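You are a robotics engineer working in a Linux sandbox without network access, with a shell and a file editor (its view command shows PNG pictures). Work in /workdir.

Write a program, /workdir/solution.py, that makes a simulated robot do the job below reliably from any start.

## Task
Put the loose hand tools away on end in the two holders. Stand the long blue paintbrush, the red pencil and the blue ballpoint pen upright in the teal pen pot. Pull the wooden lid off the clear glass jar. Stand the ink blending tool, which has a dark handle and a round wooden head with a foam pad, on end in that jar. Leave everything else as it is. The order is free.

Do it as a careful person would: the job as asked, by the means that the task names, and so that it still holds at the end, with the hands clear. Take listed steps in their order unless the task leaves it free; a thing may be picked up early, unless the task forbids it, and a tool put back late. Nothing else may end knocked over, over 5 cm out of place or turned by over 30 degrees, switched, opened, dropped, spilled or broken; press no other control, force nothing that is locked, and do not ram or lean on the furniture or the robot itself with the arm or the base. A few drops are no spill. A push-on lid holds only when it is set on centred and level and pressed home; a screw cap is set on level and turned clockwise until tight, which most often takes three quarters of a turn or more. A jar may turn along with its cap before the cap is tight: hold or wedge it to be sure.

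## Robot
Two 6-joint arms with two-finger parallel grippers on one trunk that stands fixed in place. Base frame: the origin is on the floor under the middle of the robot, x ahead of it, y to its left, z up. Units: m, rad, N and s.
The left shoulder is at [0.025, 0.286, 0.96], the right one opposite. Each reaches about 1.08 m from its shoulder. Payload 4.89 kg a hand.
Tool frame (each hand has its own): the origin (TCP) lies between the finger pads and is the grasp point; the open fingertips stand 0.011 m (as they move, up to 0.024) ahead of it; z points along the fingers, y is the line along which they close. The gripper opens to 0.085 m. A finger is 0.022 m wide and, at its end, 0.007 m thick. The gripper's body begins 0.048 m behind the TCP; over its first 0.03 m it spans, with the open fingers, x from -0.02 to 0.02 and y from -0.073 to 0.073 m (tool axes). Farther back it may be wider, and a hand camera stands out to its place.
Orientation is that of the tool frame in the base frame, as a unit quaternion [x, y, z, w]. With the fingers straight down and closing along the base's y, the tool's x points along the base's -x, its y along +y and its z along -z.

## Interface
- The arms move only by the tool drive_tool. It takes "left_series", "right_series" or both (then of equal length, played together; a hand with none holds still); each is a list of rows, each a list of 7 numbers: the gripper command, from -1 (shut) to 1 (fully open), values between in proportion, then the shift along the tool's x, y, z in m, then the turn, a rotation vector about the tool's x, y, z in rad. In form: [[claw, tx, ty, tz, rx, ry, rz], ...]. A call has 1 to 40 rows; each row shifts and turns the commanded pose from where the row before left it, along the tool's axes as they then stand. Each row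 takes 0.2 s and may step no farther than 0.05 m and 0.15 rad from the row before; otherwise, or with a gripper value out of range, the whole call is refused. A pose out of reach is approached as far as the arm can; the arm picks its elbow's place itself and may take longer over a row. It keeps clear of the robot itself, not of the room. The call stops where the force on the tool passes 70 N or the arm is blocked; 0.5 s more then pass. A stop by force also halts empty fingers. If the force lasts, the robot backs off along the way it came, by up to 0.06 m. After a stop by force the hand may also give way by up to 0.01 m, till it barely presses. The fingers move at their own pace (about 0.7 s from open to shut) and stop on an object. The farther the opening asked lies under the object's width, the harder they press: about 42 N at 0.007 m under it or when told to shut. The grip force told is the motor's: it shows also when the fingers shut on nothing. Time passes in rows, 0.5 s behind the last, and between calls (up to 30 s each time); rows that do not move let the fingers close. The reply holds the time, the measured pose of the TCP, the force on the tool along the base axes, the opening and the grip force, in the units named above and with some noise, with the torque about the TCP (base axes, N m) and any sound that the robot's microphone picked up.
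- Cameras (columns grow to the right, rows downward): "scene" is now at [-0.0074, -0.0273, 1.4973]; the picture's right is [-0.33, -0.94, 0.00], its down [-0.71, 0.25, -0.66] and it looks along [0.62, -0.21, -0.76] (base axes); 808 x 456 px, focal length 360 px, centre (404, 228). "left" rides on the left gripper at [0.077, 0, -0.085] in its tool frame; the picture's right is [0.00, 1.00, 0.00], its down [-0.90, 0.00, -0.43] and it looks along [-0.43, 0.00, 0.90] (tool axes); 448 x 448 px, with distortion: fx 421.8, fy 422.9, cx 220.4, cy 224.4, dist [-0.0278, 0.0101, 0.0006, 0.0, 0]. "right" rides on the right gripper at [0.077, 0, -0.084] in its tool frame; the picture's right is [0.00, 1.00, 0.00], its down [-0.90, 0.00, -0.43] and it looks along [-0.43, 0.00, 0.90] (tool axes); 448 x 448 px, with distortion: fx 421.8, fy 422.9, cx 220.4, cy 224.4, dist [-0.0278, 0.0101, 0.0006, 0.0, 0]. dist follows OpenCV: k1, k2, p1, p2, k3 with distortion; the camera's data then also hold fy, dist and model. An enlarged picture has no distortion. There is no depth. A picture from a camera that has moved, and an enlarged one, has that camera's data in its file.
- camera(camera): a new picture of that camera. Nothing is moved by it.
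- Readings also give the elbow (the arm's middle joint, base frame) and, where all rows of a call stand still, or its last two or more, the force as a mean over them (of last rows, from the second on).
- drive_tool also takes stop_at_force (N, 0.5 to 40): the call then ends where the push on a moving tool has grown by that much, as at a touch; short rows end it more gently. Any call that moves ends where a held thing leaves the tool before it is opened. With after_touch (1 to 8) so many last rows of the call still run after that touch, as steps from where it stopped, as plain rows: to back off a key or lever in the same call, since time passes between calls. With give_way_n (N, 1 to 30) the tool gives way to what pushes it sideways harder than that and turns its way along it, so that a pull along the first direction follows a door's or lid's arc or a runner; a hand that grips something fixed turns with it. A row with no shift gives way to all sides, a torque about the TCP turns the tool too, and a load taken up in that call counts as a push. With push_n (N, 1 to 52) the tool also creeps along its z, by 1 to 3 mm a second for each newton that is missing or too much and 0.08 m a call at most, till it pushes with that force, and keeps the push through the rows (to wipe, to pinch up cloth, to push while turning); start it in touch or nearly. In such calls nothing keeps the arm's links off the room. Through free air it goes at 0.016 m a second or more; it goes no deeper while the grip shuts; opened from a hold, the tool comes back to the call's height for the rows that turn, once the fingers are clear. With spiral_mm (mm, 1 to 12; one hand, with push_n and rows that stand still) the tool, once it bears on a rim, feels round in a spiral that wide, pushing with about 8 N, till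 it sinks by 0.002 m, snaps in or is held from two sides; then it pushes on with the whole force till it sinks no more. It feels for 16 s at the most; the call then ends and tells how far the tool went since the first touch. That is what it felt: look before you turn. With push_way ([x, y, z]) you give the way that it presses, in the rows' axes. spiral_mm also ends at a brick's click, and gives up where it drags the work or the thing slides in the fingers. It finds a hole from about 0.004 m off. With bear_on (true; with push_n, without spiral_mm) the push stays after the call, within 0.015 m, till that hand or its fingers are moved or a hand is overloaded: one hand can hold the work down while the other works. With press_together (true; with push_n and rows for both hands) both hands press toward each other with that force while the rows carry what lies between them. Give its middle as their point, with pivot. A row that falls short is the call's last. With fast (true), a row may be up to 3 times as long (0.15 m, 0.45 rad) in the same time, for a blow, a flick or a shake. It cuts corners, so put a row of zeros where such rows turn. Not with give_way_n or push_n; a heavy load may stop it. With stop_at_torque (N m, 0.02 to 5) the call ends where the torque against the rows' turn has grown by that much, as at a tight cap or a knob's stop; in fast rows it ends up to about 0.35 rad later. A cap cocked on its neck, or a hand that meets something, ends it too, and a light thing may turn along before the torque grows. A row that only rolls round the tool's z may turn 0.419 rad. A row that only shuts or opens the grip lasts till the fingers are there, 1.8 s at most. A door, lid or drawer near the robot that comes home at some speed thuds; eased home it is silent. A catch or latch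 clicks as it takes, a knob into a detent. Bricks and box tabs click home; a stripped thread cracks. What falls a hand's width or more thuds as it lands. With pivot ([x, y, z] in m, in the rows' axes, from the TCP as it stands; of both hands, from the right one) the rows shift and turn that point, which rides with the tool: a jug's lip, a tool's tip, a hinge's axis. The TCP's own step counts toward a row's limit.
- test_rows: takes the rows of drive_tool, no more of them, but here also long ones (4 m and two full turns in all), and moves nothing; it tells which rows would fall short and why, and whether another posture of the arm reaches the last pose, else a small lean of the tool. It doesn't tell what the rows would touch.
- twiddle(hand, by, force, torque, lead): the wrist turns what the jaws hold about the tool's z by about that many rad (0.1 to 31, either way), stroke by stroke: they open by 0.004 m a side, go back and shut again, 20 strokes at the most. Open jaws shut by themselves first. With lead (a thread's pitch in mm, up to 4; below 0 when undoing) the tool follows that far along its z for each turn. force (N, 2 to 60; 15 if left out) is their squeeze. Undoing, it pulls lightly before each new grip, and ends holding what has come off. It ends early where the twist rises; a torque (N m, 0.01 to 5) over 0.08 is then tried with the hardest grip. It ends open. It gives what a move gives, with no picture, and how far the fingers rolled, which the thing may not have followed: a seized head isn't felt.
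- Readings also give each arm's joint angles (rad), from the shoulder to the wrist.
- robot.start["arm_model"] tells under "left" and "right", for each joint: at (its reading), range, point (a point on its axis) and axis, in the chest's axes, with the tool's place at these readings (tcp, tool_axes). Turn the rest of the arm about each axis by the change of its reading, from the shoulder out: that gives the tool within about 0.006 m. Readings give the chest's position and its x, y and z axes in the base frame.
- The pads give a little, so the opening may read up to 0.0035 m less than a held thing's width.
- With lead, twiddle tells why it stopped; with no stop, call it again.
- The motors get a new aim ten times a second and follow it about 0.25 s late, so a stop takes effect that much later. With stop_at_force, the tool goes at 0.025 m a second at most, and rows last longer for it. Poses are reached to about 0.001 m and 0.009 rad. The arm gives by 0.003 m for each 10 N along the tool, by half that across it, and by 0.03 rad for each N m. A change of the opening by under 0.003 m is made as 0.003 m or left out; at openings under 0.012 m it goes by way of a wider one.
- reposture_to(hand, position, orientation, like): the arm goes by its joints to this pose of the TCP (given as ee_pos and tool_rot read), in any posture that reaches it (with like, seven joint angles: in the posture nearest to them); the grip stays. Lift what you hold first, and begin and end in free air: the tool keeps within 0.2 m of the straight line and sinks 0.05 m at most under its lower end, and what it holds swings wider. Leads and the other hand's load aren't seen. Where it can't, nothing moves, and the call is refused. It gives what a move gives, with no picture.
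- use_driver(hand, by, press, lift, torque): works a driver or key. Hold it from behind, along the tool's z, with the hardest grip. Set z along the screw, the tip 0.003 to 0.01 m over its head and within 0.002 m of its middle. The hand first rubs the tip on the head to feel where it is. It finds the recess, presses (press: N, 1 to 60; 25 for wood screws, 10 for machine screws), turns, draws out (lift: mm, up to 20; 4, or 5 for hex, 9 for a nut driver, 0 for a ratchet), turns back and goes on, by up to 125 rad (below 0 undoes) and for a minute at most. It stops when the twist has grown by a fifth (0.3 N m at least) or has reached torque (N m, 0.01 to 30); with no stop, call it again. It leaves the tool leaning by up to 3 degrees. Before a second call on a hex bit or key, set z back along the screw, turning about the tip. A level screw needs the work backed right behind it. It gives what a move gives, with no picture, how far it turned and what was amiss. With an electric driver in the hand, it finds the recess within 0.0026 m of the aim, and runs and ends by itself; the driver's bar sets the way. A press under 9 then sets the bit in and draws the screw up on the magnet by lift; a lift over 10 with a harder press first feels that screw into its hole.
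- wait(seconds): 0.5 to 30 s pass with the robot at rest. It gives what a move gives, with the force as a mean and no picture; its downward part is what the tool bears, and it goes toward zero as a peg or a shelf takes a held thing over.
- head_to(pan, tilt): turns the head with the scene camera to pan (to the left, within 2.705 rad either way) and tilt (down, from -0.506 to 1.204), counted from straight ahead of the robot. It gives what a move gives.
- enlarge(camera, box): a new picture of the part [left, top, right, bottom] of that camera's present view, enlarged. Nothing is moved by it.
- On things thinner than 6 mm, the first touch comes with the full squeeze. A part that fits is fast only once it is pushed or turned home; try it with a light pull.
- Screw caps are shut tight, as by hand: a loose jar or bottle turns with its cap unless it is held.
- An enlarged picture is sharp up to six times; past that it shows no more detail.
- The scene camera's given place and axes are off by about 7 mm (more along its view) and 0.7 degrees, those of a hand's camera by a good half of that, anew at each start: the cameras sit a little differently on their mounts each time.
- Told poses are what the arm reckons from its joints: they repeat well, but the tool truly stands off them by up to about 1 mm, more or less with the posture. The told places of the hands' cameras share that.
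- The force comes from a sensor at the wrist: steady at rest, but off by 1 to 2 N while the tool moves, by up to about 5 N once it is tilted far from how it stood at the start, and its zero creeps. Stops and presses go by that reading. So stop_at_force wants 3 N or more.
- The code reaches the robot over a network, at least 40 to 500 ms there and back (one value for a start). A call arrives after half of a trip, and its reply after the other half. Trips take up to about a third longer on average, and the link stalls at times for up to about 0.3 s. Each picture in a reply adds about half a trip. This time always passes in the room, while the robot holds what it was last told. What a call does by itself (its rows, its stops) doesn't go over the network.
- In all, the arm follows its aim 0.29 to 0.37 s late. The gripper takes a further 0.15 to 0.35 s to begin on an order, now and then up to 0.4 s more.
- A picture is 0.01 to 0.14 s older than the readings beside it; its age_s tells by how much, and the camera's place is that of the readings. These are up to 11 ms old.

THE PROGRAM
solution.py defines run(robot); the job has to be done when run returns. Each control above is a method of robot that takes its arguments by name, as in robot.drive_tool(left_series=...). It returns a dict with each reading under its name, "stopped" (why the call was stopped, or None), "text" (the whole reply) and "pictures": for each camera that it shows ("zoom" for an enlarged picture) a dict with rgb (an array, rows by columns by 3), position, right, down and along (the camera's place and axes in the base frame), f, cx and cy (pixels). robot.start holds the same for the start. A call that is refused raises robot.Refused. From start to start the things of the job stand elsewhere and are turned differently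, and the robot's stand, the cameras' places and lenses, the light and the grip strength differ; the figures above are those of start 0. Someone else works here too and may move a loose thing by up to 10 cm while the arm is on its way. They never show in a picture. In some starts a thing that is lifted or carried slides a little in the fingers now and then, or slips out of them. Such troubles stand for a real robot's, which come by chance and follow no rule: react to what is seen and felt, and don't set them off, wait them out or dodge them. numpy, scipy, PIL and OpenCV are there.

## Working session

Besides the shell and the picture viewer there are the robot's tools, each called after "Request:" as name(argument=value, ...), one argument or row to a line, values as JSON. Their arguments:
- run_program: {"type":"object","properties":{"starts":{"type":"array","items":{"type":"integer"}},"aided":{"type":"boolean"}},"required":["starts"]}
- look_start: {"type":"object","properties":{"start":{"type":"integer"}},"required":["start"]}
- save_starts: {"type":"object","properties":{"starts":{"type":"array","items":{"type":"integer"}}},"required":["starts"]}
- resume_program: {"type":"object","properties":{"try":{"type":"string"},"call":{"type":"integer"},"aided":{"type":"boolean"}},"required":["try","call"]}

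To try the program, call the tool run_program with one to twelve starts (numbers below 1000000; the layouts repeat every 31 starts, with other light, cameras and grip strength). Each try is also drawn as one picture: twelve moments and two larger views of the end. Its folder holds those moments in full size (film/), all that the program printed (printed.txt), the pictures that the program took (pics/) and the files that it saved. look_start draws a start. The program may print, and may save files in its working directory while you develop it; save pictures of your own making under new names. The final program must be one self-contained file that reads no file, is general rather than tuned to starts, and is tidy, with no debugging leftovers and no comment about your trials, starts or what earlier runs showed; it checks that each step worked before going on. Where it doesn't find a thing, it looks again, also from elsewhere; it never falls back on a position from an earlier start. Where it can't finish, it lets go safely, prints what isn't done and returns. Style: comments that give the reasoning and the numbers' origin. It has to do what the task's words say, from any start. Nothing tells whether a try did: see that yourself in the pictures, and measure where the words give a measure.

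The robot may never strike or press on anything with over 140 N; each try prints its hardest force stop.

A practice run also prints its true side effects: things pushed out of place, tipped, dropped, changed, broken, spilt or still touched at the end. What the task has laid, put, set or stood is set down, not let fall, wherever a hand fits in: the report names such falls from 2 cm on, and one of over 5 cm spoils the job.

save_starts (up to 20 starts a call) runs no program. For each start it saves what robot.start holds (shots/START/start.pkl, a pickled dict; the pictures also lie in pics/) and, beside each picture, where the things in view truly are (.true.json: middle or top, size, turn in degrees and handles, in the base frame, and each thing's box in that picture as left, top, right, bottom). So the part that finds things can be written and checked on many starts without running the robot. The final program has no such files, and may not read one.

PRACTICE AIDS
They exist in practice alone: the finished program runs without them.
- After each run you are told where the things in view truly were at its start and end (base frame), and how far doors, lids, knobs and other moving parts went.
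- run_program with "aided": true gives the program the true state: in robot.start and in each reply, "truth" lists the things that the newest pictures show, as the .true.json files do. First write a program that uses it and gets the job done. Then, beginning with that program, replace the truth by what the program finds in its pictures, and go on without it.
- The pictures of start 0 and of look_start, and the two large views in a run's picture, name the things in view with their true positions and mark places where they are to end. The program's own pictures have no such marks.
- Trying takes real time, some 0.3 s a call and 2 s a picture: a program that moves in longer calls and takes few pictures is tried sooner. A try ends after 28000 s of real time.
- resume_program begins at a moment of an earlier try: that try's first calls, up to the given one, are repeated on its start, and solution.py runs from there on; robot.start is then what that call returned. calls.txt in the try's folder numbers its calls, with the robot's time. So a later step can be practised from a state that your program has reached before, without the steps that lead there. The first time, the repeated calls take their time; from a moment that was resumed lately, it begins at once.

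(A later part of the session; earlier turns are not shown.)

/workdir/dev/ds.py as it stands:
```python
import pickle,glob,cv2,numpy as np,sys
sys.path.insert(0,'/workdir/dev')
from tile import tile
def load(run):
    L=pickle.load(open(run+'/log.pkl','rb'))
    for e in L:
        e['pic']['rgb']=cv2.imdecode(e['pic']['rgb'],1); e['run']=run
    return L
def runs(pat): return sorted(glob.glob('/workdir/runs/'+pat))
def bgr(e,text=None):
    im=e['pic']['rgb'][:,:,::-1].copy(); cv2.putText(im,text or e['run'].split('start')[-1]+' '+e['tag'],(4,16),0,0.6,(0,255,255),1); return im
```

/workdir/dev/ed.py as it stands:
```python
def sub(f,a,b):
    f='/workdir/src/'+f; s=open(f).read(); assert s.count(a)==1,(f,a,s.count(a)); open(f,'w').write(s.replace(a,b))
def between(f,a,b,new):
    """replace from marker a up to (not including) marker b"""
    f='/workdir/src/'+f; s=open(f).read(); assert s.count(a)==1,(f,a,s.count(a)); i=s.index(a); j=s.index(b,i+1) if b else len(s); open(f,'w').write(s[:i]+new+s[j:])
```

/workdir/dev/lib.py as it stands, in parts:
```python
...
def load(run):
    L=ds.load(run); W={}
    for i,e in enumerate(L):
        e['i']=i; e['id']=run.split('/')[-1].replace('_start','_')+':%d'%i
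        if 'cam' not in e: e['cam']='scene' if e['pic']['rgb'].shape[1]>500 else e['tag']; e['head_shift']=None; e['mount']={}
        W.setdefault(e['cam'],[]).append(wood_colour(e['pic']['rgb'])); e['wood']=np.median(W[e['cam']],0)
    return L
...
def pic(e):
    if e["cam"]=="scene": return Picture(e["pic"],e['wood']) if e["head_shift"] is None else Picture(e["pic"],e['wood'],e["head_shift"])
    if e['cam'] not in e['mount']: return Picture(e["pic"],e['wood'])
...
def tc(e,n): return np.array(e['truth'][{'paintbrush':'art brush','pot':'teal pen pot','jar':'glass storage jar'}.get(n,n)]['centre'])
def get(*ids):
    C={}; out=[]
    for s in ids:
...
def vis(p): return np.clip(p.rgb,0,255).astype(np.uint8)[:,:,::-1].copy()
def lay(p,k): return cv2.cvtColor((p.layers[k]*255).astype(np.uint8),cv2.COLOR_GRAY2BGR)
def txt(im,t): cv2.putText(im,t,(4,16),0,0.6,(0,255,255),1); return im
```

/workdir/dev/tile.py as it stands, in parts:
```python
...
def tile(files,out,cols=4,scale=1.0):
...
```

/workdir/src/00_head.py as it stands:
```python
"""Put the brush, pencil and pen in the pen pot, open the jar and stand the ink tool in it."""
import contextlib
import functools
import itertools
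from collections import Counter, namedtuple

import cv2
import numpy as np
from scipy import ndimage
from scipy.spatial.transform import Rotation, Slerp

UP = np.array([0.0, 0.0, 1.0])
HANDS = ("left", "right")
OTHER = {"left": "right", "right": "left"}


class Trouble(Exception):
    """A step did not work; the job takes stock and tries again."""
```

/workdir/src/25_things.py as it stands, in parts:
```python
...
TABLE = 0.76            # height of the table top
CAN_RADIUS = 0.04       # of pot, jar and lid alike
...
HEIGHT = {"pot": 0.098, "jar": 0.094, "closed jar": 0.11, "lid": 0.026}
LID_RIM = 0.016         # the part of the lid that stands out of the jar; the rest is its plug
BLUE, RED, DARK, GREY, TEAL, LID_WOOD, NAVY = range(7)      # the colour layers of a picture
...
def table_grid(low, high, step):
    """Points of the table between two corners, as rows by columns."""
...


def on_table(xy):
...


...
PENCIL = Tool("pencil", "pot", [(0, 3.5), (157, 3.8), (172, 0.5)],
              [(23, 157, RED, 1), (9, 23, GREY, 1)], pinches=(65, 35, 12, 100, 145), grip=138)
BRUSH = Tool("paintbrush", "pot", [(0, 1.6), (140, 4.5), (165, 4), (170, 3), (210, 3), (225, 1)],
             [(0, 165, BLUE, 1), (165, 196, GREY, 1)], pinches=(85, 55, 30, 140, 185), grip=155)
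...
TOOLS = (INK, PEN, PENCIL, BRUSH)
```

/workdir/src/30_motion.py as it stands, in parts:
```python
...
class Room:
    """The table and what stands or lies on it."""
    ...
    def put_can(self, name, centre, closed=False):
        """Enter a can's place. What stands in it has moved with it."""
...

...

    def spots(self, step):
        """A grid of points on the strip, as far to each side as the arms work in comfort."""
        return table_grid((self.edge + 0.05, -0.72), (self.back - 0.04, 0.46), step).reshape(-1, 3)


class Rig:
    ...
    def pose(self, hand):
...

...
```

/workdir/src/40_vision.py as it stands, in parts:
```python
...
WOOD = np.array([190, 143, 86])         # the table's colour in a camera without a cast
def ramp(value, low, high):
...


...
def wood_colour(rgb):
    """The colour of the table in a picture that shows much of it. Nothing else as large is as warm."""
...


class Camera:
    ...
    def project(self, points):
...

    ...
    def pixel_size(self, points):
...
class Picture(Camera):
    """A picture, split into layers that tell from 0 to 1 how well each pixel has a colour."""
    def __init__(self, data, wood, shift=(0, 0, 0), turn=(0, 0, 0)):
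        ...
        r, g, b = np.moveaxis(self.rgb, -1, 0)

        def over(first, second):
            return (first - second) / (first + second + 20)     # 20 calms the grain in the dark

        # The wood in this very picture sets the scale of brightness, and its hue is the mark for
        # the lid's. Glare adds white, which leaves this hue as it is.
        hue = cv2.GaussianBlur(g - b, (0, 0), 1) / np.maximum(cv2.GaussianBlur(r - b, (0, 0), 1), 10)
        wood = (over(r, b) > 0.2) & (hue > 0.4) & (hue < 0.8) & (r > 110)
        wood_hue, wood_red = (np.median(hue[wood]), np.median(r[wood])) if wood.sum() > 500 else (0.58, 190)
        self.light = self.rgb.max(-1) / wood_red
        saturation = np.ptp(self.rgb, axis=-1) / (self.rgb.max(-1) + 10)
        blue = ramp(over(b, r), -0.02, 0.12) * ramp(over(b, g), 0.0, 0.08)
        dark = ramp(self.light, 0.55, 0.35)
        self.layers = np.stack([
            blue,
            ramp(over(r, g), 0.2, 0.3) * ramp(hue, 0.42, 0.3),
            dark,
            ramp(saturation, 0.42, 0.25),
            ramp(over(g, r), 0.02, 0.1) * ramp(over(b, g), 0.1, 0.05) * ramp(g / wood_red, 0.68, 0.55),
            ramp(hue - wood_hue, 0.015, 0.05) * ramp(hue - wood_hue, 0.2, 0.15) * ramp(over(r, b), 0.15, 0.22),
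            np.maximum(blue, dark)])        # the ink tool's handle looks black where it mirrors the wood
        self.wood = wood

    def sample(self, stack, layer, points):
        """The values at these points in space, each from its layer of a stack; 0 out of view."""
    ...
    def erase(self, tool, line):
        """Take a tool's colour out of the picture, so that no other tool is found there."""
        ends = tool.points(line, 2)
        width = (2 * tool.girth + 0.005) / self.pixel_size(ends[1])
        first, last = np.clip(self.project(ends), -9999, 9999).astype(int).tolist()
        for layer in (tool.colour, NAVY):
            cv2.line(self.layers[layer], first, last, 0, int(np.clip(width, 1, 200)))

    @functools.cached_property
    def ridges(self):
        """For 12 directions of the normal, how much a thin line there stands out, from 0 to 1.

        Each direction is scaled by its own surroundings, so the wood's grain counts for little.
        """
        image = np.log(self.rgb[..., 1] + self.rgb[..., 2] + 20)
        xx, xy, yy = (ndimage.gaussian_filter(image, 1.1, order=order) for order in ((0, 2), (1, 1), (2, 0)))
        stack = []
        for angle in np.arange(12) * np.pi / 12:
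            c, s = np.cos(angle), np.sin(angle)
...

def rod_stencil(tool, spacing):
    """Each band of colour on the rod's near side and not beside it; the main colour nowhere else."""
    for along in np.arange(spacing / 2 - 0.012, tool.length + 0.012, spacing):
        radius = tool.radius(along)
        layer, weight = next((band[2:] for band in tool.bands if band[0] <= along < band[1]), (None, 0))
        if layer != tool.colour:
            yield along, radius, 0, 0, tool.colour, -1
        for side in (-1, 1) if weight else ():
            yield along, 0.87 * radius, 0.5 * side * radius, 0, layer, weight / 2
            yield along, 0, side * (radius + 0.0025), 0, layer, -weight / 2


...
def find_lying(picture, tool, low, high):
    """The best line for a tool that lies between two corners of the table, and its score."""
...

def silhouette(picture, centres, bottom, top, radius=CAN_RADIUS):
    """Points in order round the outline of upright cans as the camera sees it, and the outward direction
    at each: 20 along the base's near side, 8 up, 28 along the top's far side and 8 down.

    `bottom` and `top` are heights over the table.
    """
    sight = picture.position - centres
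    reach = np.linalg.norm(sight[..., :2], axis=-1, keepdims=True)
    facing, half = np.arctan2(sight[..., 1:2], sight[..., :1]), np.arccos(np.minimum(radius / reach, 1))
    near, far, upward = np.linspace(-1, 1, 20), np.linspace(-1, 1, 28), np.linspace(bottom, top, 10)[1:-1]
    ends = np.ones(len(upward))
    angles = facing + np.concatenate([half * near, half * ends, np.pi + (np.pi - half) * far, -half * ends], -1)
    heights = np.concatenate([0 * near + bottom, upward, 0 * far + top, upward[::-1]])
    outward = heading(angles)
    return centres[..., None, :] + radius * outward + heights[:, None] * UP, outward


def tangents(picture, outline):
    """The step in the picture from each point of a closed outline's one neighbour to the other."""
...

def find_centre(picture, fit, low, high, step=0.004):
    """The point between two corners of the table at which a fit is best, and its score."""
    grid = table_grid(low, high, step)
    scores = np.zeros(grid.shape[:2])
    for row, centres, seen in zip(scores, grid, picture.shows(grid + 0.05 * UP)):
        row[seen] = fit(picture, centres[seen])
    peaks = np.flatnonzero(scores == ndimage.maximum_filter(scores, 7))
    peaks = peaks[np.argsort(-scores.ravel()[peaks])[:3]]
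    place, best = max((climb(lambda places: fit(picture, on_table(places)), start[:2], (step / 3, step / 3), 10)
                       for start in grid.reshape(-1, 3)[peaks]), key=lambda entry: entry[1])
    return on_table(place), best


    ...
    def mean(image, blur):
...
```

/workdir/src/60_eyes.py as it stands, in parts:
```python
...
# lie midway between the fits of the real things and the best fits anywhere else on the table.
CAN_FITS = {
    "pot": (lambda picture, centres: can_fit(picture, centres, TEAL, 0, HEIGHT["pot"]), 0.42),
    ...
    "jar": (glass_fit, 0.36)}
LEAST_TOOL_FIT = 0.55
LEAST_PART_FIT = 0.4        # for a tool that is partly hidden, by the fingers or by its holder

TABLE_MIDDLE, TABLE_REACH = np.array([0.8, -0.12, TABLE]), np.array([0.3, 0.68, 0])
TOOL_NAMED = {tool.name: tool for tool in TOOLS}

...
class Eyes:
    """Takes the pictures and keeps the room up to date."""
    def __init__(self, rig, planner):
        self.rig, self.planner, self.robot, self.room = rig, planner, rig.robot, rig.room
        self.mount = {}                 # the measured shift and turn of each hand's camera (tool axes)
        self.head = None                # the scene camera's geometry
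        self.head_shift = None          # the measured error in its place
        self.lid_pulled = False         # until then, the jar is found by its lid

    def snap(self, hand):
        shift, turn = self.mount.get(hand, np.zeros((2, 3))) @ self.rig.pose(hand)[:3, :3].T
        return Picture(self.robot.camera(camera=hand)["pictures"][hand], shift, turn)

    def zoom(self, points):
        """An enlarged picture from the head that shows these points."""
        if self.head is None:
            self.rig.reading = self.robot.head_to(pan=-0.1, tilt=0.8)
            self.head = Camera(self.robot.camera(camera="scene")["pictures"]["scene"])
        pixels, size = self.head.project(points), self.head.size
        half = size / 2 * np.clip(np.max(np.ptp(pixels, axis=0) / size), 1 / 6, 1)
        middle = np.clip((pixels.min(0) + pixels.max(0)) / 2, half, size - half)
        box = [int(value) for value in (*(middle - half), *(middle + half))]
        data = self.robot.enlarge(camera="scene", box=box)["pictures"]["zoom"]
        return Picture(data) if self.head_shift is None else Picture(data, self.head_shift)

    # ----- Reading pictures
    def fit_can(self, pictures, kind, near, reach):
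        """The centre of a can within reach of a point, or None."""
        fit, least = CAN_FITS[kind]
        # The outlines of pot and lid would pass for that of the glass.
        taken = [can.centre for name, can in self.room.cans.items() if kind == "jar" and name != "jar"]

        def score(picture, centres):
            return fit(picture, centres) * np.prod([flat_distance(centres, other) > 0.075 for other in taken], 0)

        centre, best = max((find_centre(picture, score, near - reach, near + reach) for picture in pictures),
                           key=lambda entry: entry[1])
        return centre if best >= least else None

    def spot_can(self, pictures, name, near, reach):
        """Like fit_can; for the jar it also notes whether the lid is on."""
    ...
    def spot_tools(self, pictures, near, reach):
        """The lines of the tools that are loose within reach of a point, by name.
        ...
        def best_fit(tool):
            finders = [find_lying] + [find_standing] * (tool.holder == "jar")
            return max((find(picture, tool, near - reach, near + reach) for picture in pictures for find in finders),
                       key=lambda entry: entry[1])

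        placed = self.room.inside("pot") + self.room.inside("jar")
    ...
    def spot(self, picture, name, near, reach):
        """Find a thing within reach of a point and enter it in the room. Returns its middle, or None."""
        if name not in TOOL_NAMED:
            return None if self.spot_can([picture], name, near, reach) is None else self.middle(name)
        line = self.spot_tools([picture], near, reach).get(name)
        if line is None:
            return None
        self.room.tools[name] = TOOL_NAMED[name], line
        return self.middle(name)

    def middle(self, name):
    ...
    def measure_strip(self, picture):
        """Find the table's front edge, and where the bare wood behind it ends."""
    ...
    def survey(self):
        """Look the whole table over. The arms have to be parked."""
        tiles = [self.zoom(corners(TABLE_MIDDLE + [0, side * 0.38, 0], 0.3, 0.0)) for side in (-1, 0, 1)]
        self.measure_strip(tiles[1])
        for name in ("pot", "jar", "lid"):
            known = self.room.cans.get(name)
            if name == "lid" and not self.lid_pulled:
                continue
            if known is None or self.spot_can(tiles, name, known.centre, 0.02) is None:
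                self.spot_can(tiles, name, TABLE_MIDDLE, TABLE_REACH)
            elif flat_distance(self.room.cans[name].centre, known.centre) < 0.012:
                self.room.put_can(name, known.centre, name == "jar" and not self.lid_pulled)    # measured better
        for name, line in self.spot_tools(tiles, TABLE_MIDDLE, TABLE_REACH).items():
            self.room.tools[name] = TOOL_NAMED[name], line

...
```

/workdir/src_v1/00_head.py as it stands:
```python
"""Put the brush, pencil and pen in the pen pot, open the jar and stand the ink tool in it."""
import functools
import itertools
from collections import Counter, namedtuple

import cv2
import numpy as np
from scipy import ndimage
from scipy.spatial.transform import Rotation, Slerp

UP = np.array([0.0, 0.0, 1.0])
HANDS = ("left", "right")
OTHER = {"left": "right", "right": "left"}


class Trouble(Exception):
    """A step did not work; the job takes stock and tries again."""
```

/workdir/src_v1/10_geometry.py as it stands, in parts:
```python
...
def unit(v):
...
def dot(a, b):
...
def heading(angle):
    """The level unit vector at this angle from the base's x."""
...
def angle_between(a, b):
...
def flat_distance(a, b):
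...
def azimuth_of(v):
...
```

View /workdir/view/a.png

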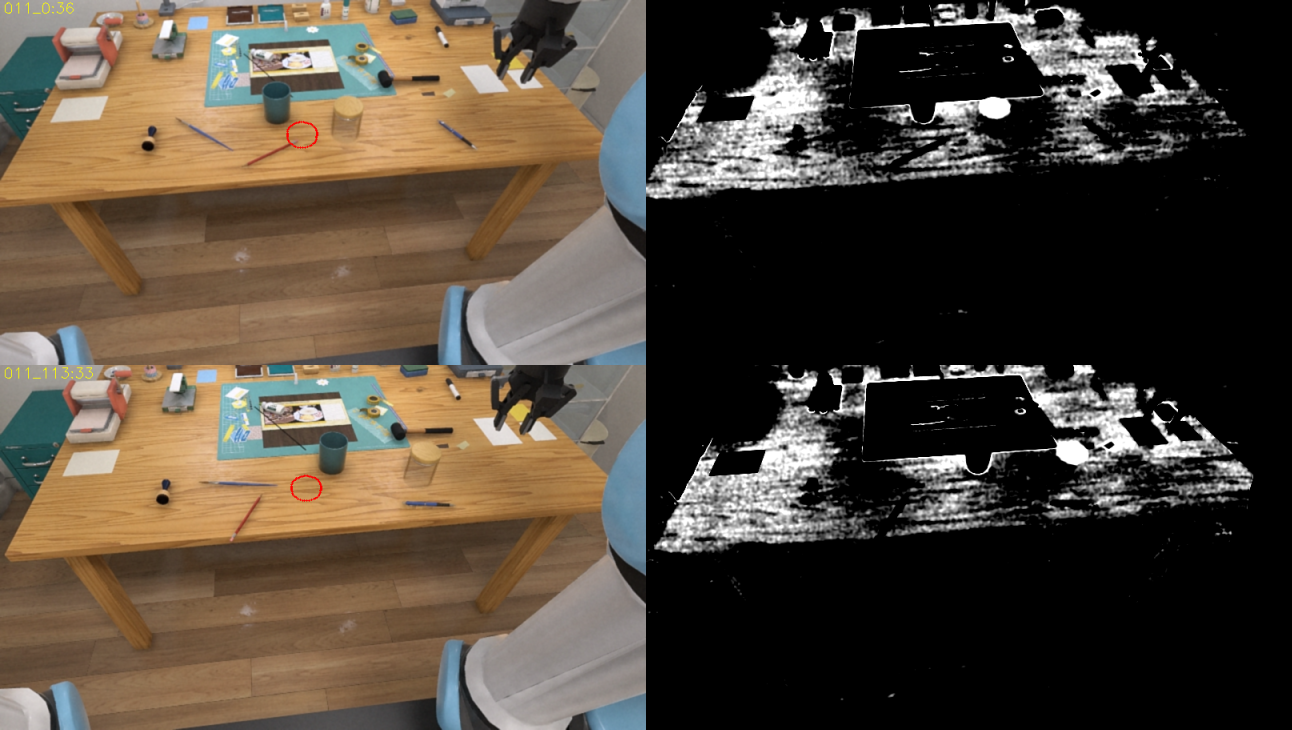

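```bash
cd /workdir/dev; export OMP_NUM_THREADS=1 OPENBLAS_NUM_THREADS=1; cat > v5.py <<'E'
from lib import *
import pickle
R=pickle.load(open('/tmp/ecan_jar.pkl','rb'))['jar']
R=[r for r in R if np.isfinite(r[3])]
top=[r for r in R if r[1]!='s' and r[2] not in('watch','check_holder')]; side=[r for r in R if r[2] in('watch','check_holder') and r[1]!='s']; sc=[r for r in R if r[1]=='s']
sel=top[:6]+side[::4][:3]+sc[::6][:3]
ims=[]
for r,e in zip(sel,get(*[r[0] for r in sel])):
    p=pic(e); im=vis(p); c=on_table(tc(e,'jar'))
    q=p.project(silhouette(p,c,0,.094)[0]); m=(q.min(0)+q.max(0))/2; h=np.ptp(q,axis=0).max()*.62
    M=np.array([[190/h,0,190-m[0]*190/h],[0,190/h,190-m[1]*190/h]])
    ims.append(txt(cv2.warpAffine(im,M,(380,380),flags=cv2.INTER_CUBIC),'%s %s %.2f'%(r[0],r[2][:7],r[3])))
tile(ims,'/workdir/view/a.png',4,1)
E
python v5.py
```

```text
(no output)
```

View /workdir/view/a.png

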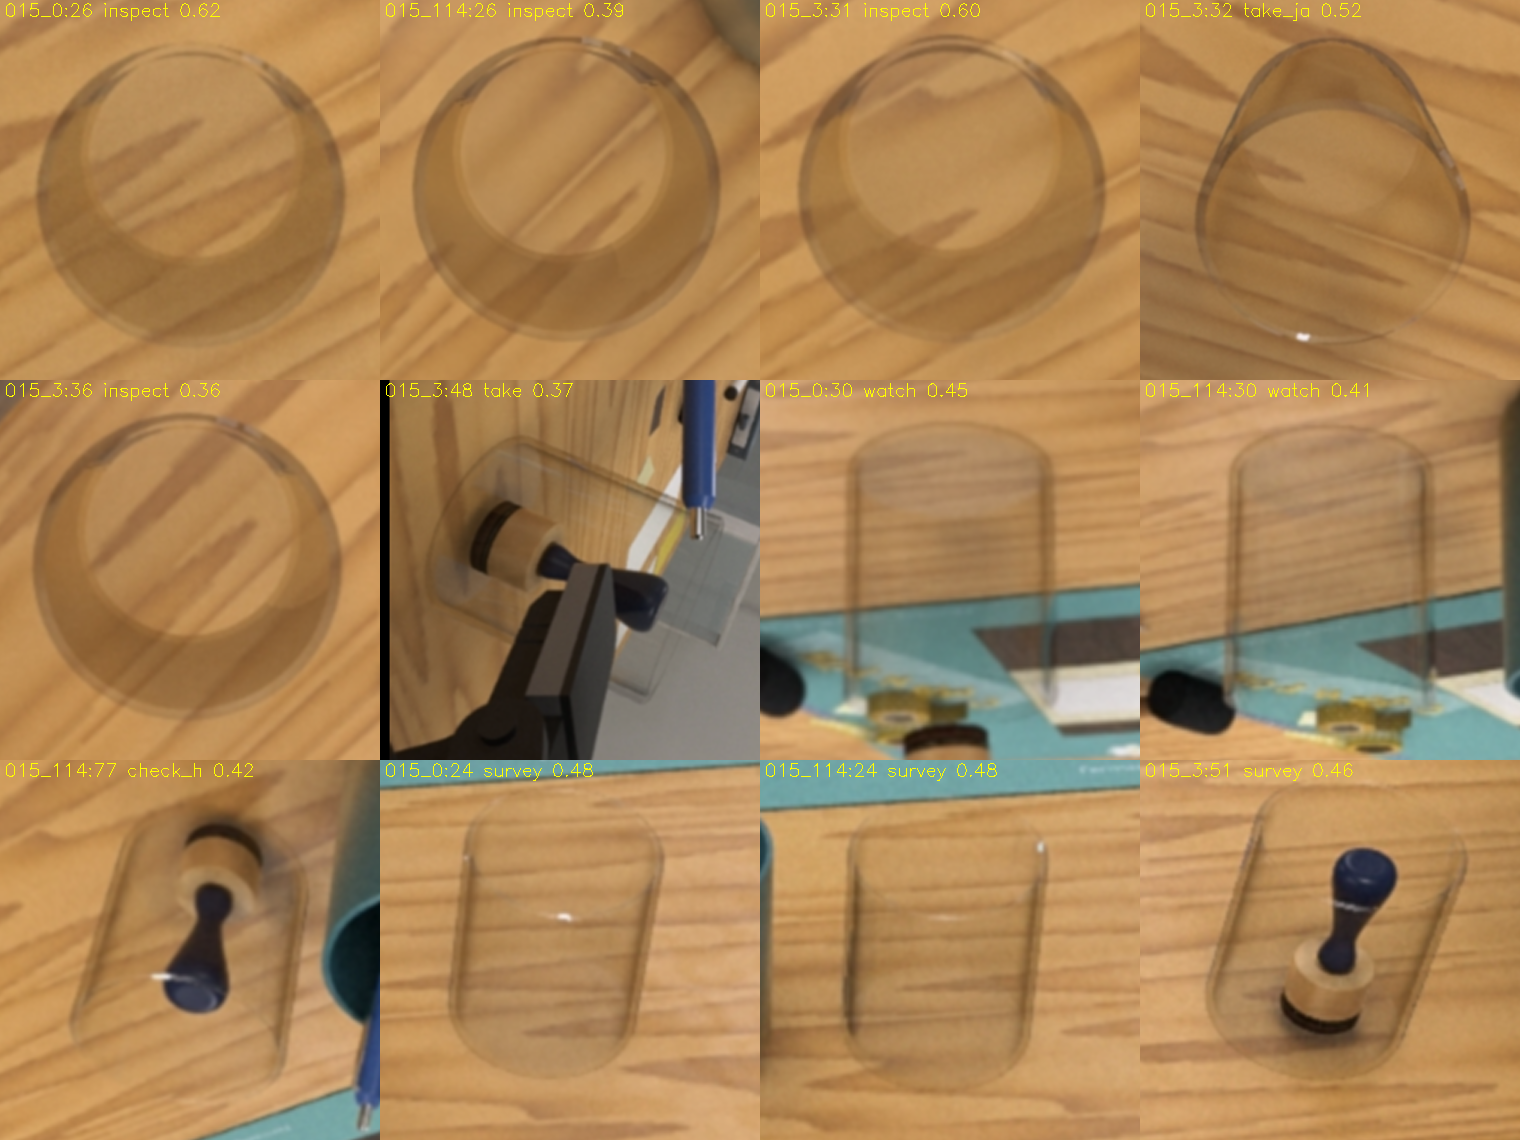

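```bash
cd /workdir/dev; export OMP_NUM_THREADS=1 OPENBLAS_NUM_THREADS=1; cat > v6.py <<'E'
from lib import *
import pickle
R=pickle.load(open('/tmp/ecan_jar.pkl','rb'))['jar']
R=[r for r in R if np.isfinite(r[3])]
E=get(*[r[0] for r in R]); pickle.dump(E,open('/tmp/jarpics.pkl','wb'))
offs=np.arange(-8,5.1,1.0)/1000
def prof(p,L,c,offs):
    o,_=silhouette(p,c,0.0,.094); t=unit(tangents(p,o)); n=np.stack([-t[...,1],t[...,0]],-1); px=p.project(o)
    n*=np.sign(np.sum(dot(n,px-px.mean(-2,keepdims=True)),-1))[...,None,None]
    q=px[...,None,:]+n[...,None,:]*(offs/p.pixel_size(o)[...,None])[...,None]
    return ndimage.map_coordinates(L,[q[...,1],q[...,0]],order=1,mode='nearest'), np.linalg.norm(tangents(p,o),axis=-1)
out={}
for e in E:
    p=pic(e); c=on_table(tc(e,'jar')); L=np.log(p.rgb[...,:2].sum(-1)+20)
    def sc(pl):
        v,w=prof(p,L,on_table(pl),np.array([-.003,-.0015,.0015]))
        return dot(np.clip((v[...,2]-v[...,:2].mean(-1))/.1,-1,1),w)/w.sum(-1)
    g=table_grid(c-.012,c+.012,.001).reshape(-1,3); s=sc(g); b=g[np.argmax(s)]
    v,w=prof(p,L,b,offs); v=v-v[:,-3:].mean(-1,keepdims=True)
    sl=angle_between(p.position-c-.05*UP,UP)
    k='scene' if e['cam']=='scene' else 'top' if sl<.75 else 'side'
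    print(e['id'],k,'%.2f'%sl,'%.2f'%s.max(),((b-c)*1000).round(0)[:2],end=' | ')
    out.setdefault(k,[]).append([np.median(v[a],0) for a in (slice(2,18),np.r_[20:28,56:64],slice(30,54))])
print('\n',offs*1000)
for k,v in out.items(): print(k); print((np.median(v,0)*100).round(0))
E
python v6.py
```

```text
015_0:24 scene 0.80 0.60 [12.  3.] | 015_0:26 top 0.15 0.97 [ 0. -1.] | 015_0:30 side 1.23 0.68 [1. 0.] | 015_0:31 side 1.23 0.81 [1. 0.] | 015_0:32 side 0.90 0.73 [ 3. -1.] | 015_0:33 scene 0.80 0.62 [11.  3.] | 015_0:42 scene 0.80 0.62 [10.  3.] | 015_0:51 scene 0.80 0.62 [10.  4.] | 015_0:63 scene 0.80 0.63 [8. 4.] | 015_0:66 side 0.90 0.69 [ 1. -2.] | 015_0:69 scene 0.80 0.63 [11.  3.] | 015_114:24 scene 0.87 0.72 [5. 1.] | 015_114:26 top 0.14 0.95 [-1.  1.] | 015_114:30 side 1.23 0.69 [ 3. -1.] | 015_114:31 side 0.90 0.42 [ 2. -1.] | 015_114:33 scene 0.87 0.75 [5. 1.] | 015_114:47 side 0.97 0.53 [ 1. -2.] | 015_114:63 scene 0.87 0.74 [5. 1.] | 015_114:76 side 1.16 0.39 [ 1. -4.] | 015_114:77 side 0.85 0.79 [ 0. -1.] | 015_114:86 side 0.94 0.63 [2. 9.] | 015_114:90 side 0.91 0.40 [ 0. -1.] | 015_114:93 scene 0.87 0.73 [5. 1.] | 015_3:31 top 0.16 0.95 [-1.  1.] | 015_3:32 top 0.39 0.73 [-3. -1.] | 015_3:33 scene 0.87 0.78 [12. -6.] | 015_3:36 top 0.13 0.98 [-2.  1.] | 015_3:40 side 1.24 0.82 [ 1. -2.] | 015_3:41 side 0.92 0.78 [ 2. -2.] | 015_3:42 scene 0.87 0.82 [12. -7.] | 015_3:48 side 1.34 0.60 [ 2. -1.] | 015_3:51 scene 0.87 0.83 [12. -6.] | 015_3:60 scene 0.87 0.81 [12. -7.] | 015_3:75 scene 0.87 0.81 [12. -7.] | 015_3:81 scene 0.87 0.82 [12. -6.] | 015_3:90 scene 0.87 0.81 [12. -6.] | 015_3:92 side 0.90 0.67 [ 1. -1.] | 
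 [-8. -7. -6. -5. -4. -3. -2. -1.  0.  1.  2.  3.  4.  5.]
scene
[[-15. -14. -14. -13. -12. -10. -10.  -8.  -3.  -2.  -0.  -0.   0.   0.]
 [-20. -27. -33. -36. -35. -29. -23. -18.  -8.  -2.  -0.  -0.  -0.   0.]
 [ -0.  -0.  -2.   1.   0.   0.  -2.  -1.  -0.  -0.   0.   0.   0.   0.]]
top
[[  0.   0.   0.   0.   0.   0.   0.   0.   0.   0.   0.   0.   0.   0.]
 [  1.   0.  -0.   0.  -0.  -3.  -5.  -5.  -2.  -2.  -1.  -1.   0.   1.]
 [-19. -19. -20. -21. -21. -22. -21. -17.  -9.  -2.  -0.   0.   0.  -0.]]
side
[[-15. -14. -13. -12. -11. -12. -12.  -8.  -5.  -3.  -1.  -0.   0.   0.]
 [-14. -18. -24. -28. -28. -24. -22. -18. -10.  -3.  -1.  -0.  -0.   0.]
 [ -2.  -2.  -3.  -3.  -4.  -3.  -3.  -3.  -2.  -1.  -0.  -0.   0.   0.]]
```

```bash
cd /workdir/dev; export OMP_NUM_THREADS=1 OPENBLAS_NUM_THREADS=1; python - <<'E'
exec(open('/workdir/dev/ed.py').read())
between('40_vision.py','def silhouette(','def find_centre(','''def silhouette(picture, centres, bottom, top):
    """The outline of upright cans as the camera sees it, between two heights over the table.

    Returns points (14 along the base's near side, 6 up, 22 along the top's far side, 6 down), the
    outward direction at each and its share of the outline's length.
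    """
    sight = picture.position - centres
    half = np.arccos(np.minimum(CAN_RADIUS / np.linalg.norm(sight[..., :2], axis=-1, keepdims=True), 1))
    near, far, upward = np.linspace(-1, 1, 14), np.linspace(-1, 1, 22), np.linspace(bottom, top, 8)[1:-1]
    ends = half * np.ones(len(upward))
    angles = np.concatenate([half * near, ends, np.pi + (np.pi - half) * far, -ends], -1)
    heights = np.concatenate([0 * near + bottom, upward, 0 * far + top, upward[::-1]])
    points = centres[..., None, :] + CAN_RADIUS * heading(azimuth_of(sight)[..., None] + angles)
    points += heights[:, None] * UP
    outward = np.cross(np.roll(points, -1, -2) - np.roll(points, 1, -2), picture.position - points)
    length = np.linalg.norm(outward, axis=-1)
    return points, unit(outward), length / length.sum(-1, keepdims=True)


def can_fit(picture, centres, layer, bottom, top, sure=None):
    """How well a colour fills the outline of an upright can and ends there.

    If the colour may fade toward the base, it has to show only from the height `sure` up.
    """
    def mean(points, share):
        return dot(picture.sample(picture.layers, layer, points), share)

    core = centres[..., None, :] + top * UP
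    blur = 2 * picture.pixel_size(core)[..., None]          # an edge reaches two pixels to each side
    points, outward, share = silhouette(picture, centres, sure or bottom, top)
    inside = sum(mean(where, share) for where in (points - blur * outward, points - 2 * blur * outward,
                                                  (points + core) / 2))
    points, outward, share = silhouette(picture, centres, bottom, top)
    return inside / 3 - sum(mean(points + out * blur * outward, share) for out in (1, 2)) / 2


def glass_fit(picture, centres):
    """How much of the clear jar's outline is a little darker inside than outside.

    The glass takes 0.1 to 0.4 of the light where it is seen at a glancing angle: at the sides, and
    from above at the rim. The wood's grain steps both ways and so cancels out.
    """
    points, outward, share = silhouette(picture, centres, 0, HEIGHT["jar"])
    steep = unit(picture.position - centres)[..., 2:] ** 4
    share = share * (np.repeat([1, 1.5, 0, 1.5], [14, 6, 22, 6]) + steep * np.repeat([0, 1, 0], [20, 22, 6]))
    total = 0
    for out, inward in ((0.0015, 0.0015), (0.003, 0.0045)):
        outer, inner = (picture.sample(picture.light[None], 0, points + by * outward) for by in (out, -inward))
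        taken = 1 - inner / np.maximum(outer, 0.01)
        total = total + dot(np.clip(taken / 0.12, -1, 1) * ramp(taken, 0.55, 0.4), share)
    return total / (2 * share.sum(-1))


''')
between('40_vision.py','''
    @functools.cached_property
    def ridges''','''

def rod_stencil''','')
sub('40_vision.py','''        wood = (over(r, b) > 0.2) & (hue > 0.4) & (hue < 0.8) & (r > 110)
        wood_hue, wood_red = (np.median(hue[wood]), np.median(r[wood])) if wood.sum() > 500 else (0.58, 190)
''','''        self.wood = (over(r, b) > 0.2) & (hue > 0.4) & (hue < 0.8) & (r > 110)
        top = self.wood & (r - b > 70)          # the floor is wood too, but duller
        wood_hue, wood_red = (np.median(hue[top]), np.median(r[top])) if top.sum() > 500 else (0.55, WOOD[0])
''')
sub('40_vision.py','''        self.wood = wood
''','')
E
(python e_can.py pot > /tmp/p.txt &  python e_can.py lid > /tmp/l.txt; python e_can.py jar > /tmp/j.txt; wait); cat /tmp/p.txt /tmp/l.txt /tmp/j.txt
```

```text
0.07 scene 40 score [0.556 0.595 0.663 0.799] err [ 5.843  7.692 21.853 34.245] false [0.174 0.242 0.333 0.554]
0.07 side 32 score [0.504 0.562 0.678 0.775] err [2.193 2.931 4.324 4.677] false [0.151 0.376 0.455 0.457]
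0.07 top 50 score [0.525 0.544 0.612 0.739] err [2.214 3.572 6.849 7.727] false [0.034 0.179 0.217 0.232]
[('015_5:38', 'inspect', 0.69, 7), ('015_5:62', 'inspect', 0.68, 8), ('015_5:116', 'inspect', 0.54, 7), ('015_5:117', 'inspect', 0.55, 7)]
[('011_115:3', 0.55, [0.76, 0.55]), ('015_0:30', 0.46, [0.7, -0.07]), ('015_0:31', 0.45, [0.71, -0.07]), ('015_114:30', 0.37, [1.04, -0.01]), ('015_5:110', 0.33, [0.7, -0.09]), ('015_0:49', 0.27, [0.74, -0.13]), ('015_0:61', 0.25, [0.74, -0.13]), ('015_3:58', 0.25, [0.65, -0.13])]
lid scene 30 score [0.656 0.68  0.749 0.799] err [ 5.905  7.927 14.054 15.723] false [0.2   0.299 0.387 0.484]
lid side 8 score [0.034 0.059 0.308 0.515] err [ 3.699  7.822 34.2   45.307] false [0.216 0.457 0.58  0.623]
lid top 40 score [0.41  0.567 0.655 0.815] err [1.44  2.1   4.482 5.938] false [0.077 0.18  0.331 0.493]
[('015_0:29', 'take', 0.41, 6), ('015_114:68', 'take', 0.47, 6), ('015_3:49', 'watch', 0.38, 3), ('015_3:50', 'check_holder', 0.4, 4), ('015_3:58', 'watch', 0.03, 45), ('015_3:59', 'check_holder', 0.11, 6), ('015_5:90', 'watch', 0.63, 14)]
[('015_5:201', 0.62, [0.79, -0.59]), ('015_5:110', 0.51, [0.97, -0.45]), ('015_3:48', 0.49, [1.0, -0.76]), ('011_114:30', 0.48, [1.07, -0.4]), ('015_0:58', 0.45, [0.91, 0.19]), ('015_5:184', 0.38, [1.01, -0.52]), ('011_116:36', 0.34, [0.78, -0.62]), ('015_114:22', 0.33, [0.94, -0.46])]
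jar scene 17 score [0.796 0.801 0.87  0.891] err [14.409 15.058 24.33  25.647] false [0.403 0.478 0.486 0.488]
jar side 14 score [0.388 0.458 0.595 0.873] err [ 2.543  3.386 42.549 47.587] false [0.463 0.532 0.597 0.629]
jar top 6 score [0.677 0.703 0.82  0.932] err [1.112 2.367 2.85  2.885] false [0.318 0.522 0.567 0.569]
[('015_114:76', 'watch', 0.39, 40), ('015_114:86', 'check_holder', 0.56, 48)]
[('015_114:76', 0.63, [1.0, -0.22]), ('015_114:45', 0.57, [1.02, -0.43]), ('015_3:39', 0.57, [0.69, 0.47]), ('015_3:86', 0.54, [0.96, -0.23]), ('015_0:30', 0.53, [0.95, -0.2]), ('015_3:87', 0.53, [1.0, -0.03]), ('015_114:29', 0.52, [0.74, 0.37]), ('015_0:39', 0.52, [0.95, -0.55])]
```

```bash
cd /workdir/dev; export OMP_NUM_THREADS=1 OPENBLAS_NUM_THREADS=1; python - <<'E'
exec(open('/workdir/dev/ed.py').read())
between('60_eyes.py','CAN_FITS = {','LEAST_TOOL_FIT','''# The pot's glossy wall mirrors the table up to about 0.07 m.
CAN_FITS = {
    "pot": (functools.partial(can_fit, layer=TEAL, bottom=0, top=HEIGHT["pot"], sure=0.07), 0.42),
    "closed jar": (functools.partial(can_fit, layer=LID_WOOD, bottom=HEIGHT["jar"], top=HEIGHT["closed jar"]), 0.5),
    "lid": (functools.partial(can_fit, layer=LID_WOOD, bottom=HEIGHT["lid"] - LID_RIM, top=HEIGHT["lid"]), 0.5),
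    "jar": (glass_fit, 0.62)}
''')
sub('60_eyes.py','''TABLE_MIDDLE, TABLE_REACH = np.array([0.8, -0.12, TABLE]), np.array([0.3, 0.68, 0])
''','''TABLE_MIDDLE, ANYWHERE = np.array([0.8, -0.12, TABLE]), 2.0
''')
sub('60_eyes.py','''        self.head = None                # the scene camera's geometry
''','''        self.woods = defaultdict(list)  # the table's colour in each picture of each camera
        self.head = None                # the scene camera's geometry
''')
sub('00_head.py','Counter, namedtuple','Counter, defaultdict, namedtuple')
between('60_eyes.py','    def snap(self','    def zoom(','''    def develop(self, camera, data, *corrections):
        """Each camera's first pictures are of the bare table, and most later ones show much of it."""
        self.woods[camera].append(wood_colour(data["rgb"]))
        return Picture(data, np.median(self.woods[camera], 0), *corrections)

    def snap(self, hand):
        shift, turn = self.mount.get(hand, np.zeros((2, 3))) @ self.rig.pose(hand)[:3, :3].T
        return self.develop(hand, self.robot.camera(camera=hand)["pictures"][hand], shift, turn)

''')
sub('60_eyes.py','''        return Picture(data) if self.head_shift is None else Picture(data, self.head_shift)
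''','''        return self.develop("scene", data, 0 if self.head_shift is None else self.head_shift)
''')
sub('30_motion.py','''    def spots(self, step):''','''    def region(self, near, reach):
        """The corners of the part within reach of a point where the job's things can be.

        That is the strip, as far to each side as the arms work, and the 0.1 m behind it that
        someone may have moved them to.
        """
        low, high = (self.edge - 0.01, -0.76), (self.back + 0.1, 0.5)
        near = np.clip(near[:2], low, high)
        return np.maximum(near - reach, low), np.minimum(near + reach, high)

    def spots(self, step):''')
between('60_eyes.py','        # The outlines of pot and lid','        return centre if best','''        taken = [can.centre for name, can in self.room.cans.items() if name not in kind]

        def score(picture, centres):
            return fit(picture, centres) * np.prod([flat_distance(centres, other) > 0.06 for other in taken], 0)

        centre, best = max((find_centre(picture, score, *self.room.region(near, reach)) for picture in pictures),
                           key=lambda entry: entry[1])
''')
sub('60_eyes.py','''            return max((find(picture, tool, near - reach, near + reach) for picture in pictures for find in finders),
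                       key=lambda entry: entry[1])
''','''            region = self.room.region(near, reach)
            return max((find(picture, tool, *region) for picture in pictures for find in finders),
                       key=lambda entry: entry[1])
''')
between('60_eyes.py','            if known is None or self.spot_can(tiles','            self.room.tools[name] = TOOL_NAMED[name], line\n\n    def align','''            # The head sees places up to 0.02 m off. Within that, a can stays where it was measured.
            if known is None or self.spot_can(tiles, name, known.centre, 0.03) is None:
                self.spot_can(tiles, name, TABLE_MIDDLE, ANYWHERE)
            elif flat_distance(self.room.cans[name].centre, known.centre) < 0.02:
                self.room.put_can(name, known.centre, name == "jar" and not self.lid_pulled)
        for name, line in self.spot_tools(tiles, TABLE_MIDDLE, ANYWHERE).items():
''')
E
cat > e_sur.py <<'E'
from lib import *
import types
def eyes(e):
    room=Room(); y=Eyes(types.SimpleNamespace(robot=None,room=room),None); return y,room
for run in runs(sys.argv[1]):
    L=load(run); S=[e for e in L if e['tag']=='survey'][1:4] if '009' not in run else L[1:3]
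    for e in S: e['head_shift']=None
    y,room=eyes(S[0]); T=[pic(e) for e in S]; y.measure_strip(T[1] if len(T)>2 else pic(L[0]))
    e=S[-1]; SC={}
    for n in ('find_lying','find_standing'):
        f=globals().setdefault('o_'+n,globals()[n])
        def g(p,t,*a,f=f):
            r=f(p,t,*a)
            if r[0] is not None: SC[r[0].foot.tobytes()]=r[1]
            return r
        globals()[n]=g
    s=''
    pot=y.spot_can(T,'pot',TABLE_MIDDLE,ANYWHERE); sh=on_table(tc(e,'pot'))-pot
    jar=y.spot_can(T,'jar',TABLE_MIDDLE,ANYWHERE)
    s+='shift %s jar %s'%((sh[:2]*1000).round(),None if jar is None else ((jar+sh-tc(e,'jar'))[:2]*1000).round())
    F=y.spot_tools(T,TABLE_MIDDLE,ANYWHERE)
    for t in TOOLS:
        s+=' | %s '%t.name[:5]+('MISS' if t.name not in F else '%.2f %s'%(SC[F[t.name].foot.tobytes()],((t.middle(F[t.name])+sh-tc(e,t.name))[:2]*1000).round()))
    print(run[-12:],'%.3f'%(room.edge-tc(e,'ink blending tool')[0]),s)
E
(python e_sur.py '009_*' > /tmp/a.txt & python e_sur.py '01[15]_*'; wait; cat /tmp/a.txt)
```

```text
Traceback (most recent call last):
  File "/workdir/dev/e_sur.py", line 23, in <module>
    s+=' | %s '%t.name[:5]+('MISS' if t.name not in F else '%.2f %s'%(SC[F[t.name].foot.tobytes()],((t.middle(F[t.name])+sh-tc(e,t.name))[:2]*1000).round()))
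                                                                      ~~^^^^^^^^^^^^^^^^^^^^^^^^^^
KeyError: b'\x9a&\xce_oW\xe6?\x80\x85U\xc3\xcb\x08\xd7?\xa2E\xb6\xf3\xfd\xd4\xe8?'
Traceback (most recent call last):
  File "/workdir/dev/e_sur.py", line 23, in <module>
    s+=' | %s '%t.name[:5]+('MISS' if t.name not in F else '%.2f %s'%(SC[F[t.name].foot.tobytes()],((t.middle(F[t.name])+sh-tc(e,t.name))[:2]*1000).round()))
                                                                      ~~^^^^^^^^^^^^^^^^^^^^^^^^^^
KeyError: b'\xbe\xf8R\x1d\x06\xde\xe5?s\x11o\x004\xe0\xd3?\xa2E\xb6\xf3\xfd\xd4\xe8?'
```

```bash
cd /workdir/dev; export OMP_NUM_THREADS=1 OPENBLAS_NUM_THREADS=1; sed -i 's/^import types/import types,lib/; s/globals()/vars(lib)/g' e_sur.py; (python e_sur.py '009_*' > /tmp/a.txt & python e_sur.py '01[15]_*'; wait; cat /tmp/a.txt)
```

```text
s/011_start0 -0.186 shift [34. -6.] jar [3. 9.] | ink b 0.94 [12. -6.] | pen 0.78 [ 9. 12.] | penci 0.98 [9. 4.] | paint 0.94 [ 6. -4.]
011_start113 -0.164 shift [ -3. -16.] jar [ 2. -3.] | ink b 0.92 [-0.  0.] | pen 0.80 [ 2. -2.] | penci 0.99 [-0. -2.] | paint 0.90 [-1. -0.]
011_start114 -0.178 shift [20.  4.] jar [4. 3.] | ink b 0.89 [ 8. -4.] | pen 0.93 [5. 7.] | penci 0.99 [ 4. -3.] | paint 0.87 [ 3. -0.]
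011_start115 -0.174 shift [21.  0.] jar [ 9. -0.] | ink b 0.93 [  6. -11.] | pen 0.79 [16. -1.] | penci 1.00 [11. -5.] | paint 0.92 [-0. -9.]
011_start116 -0.168 shift [-0.  6.] jar [ 3. -4.] | ink b 0.92 [-3.  1.] | pen 0.83 [  2. -10.] | penci 0.99 [-8. -2.] | paint 0.93 [-6.  1.]
011_start117 -0.176 shift [16. 10.] jar [5. 5.] | ink b 0.92 [  1. -10.] | pen 0.93 [ 2. -1.] | penci 0.99 [ 2. -8.] | paint 0.93 [-3. -3.]
s/015_start0 -0.186 shift [33. -7.] jar [2. 7.] | ink b 0.94 [12. -7.] | pen 0.78 [ 9. 11.] | penci 0.98 [9. 3.] | paint 0.94 [ 6. -5.]
015_start114 -0.178 shift [20.  2.] jar [4. 1.] | ink b 0.89 [ 8. -6.] | pen 0.94 [4. 5.] | penci 0.99 [ 4. -4.] | paint 0.86 [ 3. -2.]
s/015_start3 -0.170 shift [5. 5.] jar [ 9. -7.] | ink b 0.91 [-4.  2.] | pen 0.94 [ 8. -2.] | penci 0.98 [-5.  2.] | paint 0.89 [0. 1.]
s/015_start5 -0.168 shift [ 5. -5.] jar [-2. -2.] | ink b 0.92 [ 7. -3.] | pen 0.91 [3. 4.] | penci MISS | paint MISS
009_start101 -0.172 shift [11. -2.] jar [2. 2.] | ink b 0.91 [ 5. -2.] | pen 0.93 [0. 6.] | penci 0.96 [1. 2.] | paint 0.89 [ 1. -2.]
009_start102 -0.170 shift [-18. -13.] jar [2. 0.] | ink b 0.89 [4. 8.] | pen 0.77 [-1. -4.] | penci 0.98 [-2.  3.] | paint 0.79 [1. 4.]
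009_start103 -0.164 shift [  4. -11.] jar [2. 2.] | ink b 0.90 [11. -1.] | pen 0.91 [2. 6.] | penci 0.96 [5. 0.] | paint 0.93 [ 7. -0.]
009_start104 -0.162 shift [-8. -5.] jar [-4. -3.] | ink b 0.92 [7. 9.] | pen 0.97 [-8.  1.] | penci 0.98 [-2.  5.] | paint 0.92 [2. 5.]
009_start105 -0.188 shift [-3. -2.] jar [-1. -3.] | ink b 0.87 [4. 5.] | pen 0.90 [-4. -5.] | penci 0.98 [-2.  6.] | paint 0.68 [-0.  1.]
009_start106 -0.156 shift [-25. -19.] jar [-11.  -9.] | ink b 0.88 [-0.  9.] | pen 0.83 [-5. -6.] | penci 0.96 [-3.  3.] | paint 0.96 [-6.  6.]
009_start107 -0.194 shift [15. -0.] jar [5. 0.] | ink b 0.89 [ 7. -2.] | pen 0.78 [6. 1.] | penci 0.99 [ 4. -0.] | paint 0.85 [ 3. -2.]
009_start108 -0.170 shift [8. 2.] jar [1. 4.] | ink b 0.92 [ 5. -5.] | pen 0.85 [6. 3.] | penci 0.98 [5. 1.] | paint 0.85 [ 2. -2.]
009_start109 -0.160 shift [-8.  4.] jar [ 1. -2.] | ink b 0.95 [5. 6.] | pen 0.92 [2. 1.] | penci 0.94 [ 0. -2.] | paint 0.99 [-1.  3.]
009_start110 -0.164 shift [-4.  3.] jar [-2. -3.] | ink b 0.91 [7. 6.] | pen 0.97 [-2.  2.] | penci 0.98 [-1.  1.] | paint 0.94 [2. 4.]
009_start111 -0.168 shift [-1.  0.] jar [ 2. -1.] | ink b 0.92 [-1.  1.] | pen 0.79 [ 2. -5.] | penci 0.98 [-2. -1.] | paint 0.85 [-3. -0.]
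009_start112 -0.188 shift [11. -0.] jar [4. 7.] | ink b 0.91 [ 7. -3.] | pen 0.93 [ 1. 13.] | penci 0.99 [6. 6.] | paint 0.67 [ 8. -2.]
```

```bash
cd /workdir/dev; export OMP_NUM_THREADS=1 OPENBLAS_NUM_THREADS=1; cat > v5.py <<'E'
from lib import *
L=load('/workdir/runs/015_start5'); ims=[]
print(L[3]['truth']['pencil'])
for e in L[2:4]:
    p=pic(e); ims+=[vis(p),np.maximum(lay(p,RED)*np.array([0,0,1],np.uint8),lay(p,BLUE)*np.array([1,1,0],np.uint8))]
    print([find_lying(p,t,(.6,-.7),(1,.5))[1] for t in (PENCIL,BRUSH)])
tile(ims,'/workdir/view/a.png',2,0.9)
E
python v5.py
```

```text
{'name': 'pencil', 'centre': [0.701, 0.115, 0.764], 'size': [0.172, 0.008, 0.008], 'yaw': 63.0, 'tilt': 0, 'foot_top_z': [0.76, 0.768]}
[0.4271577493086256, 0.6842500343301371]
[0.43428140022867434, 0.3130187930716244]
```

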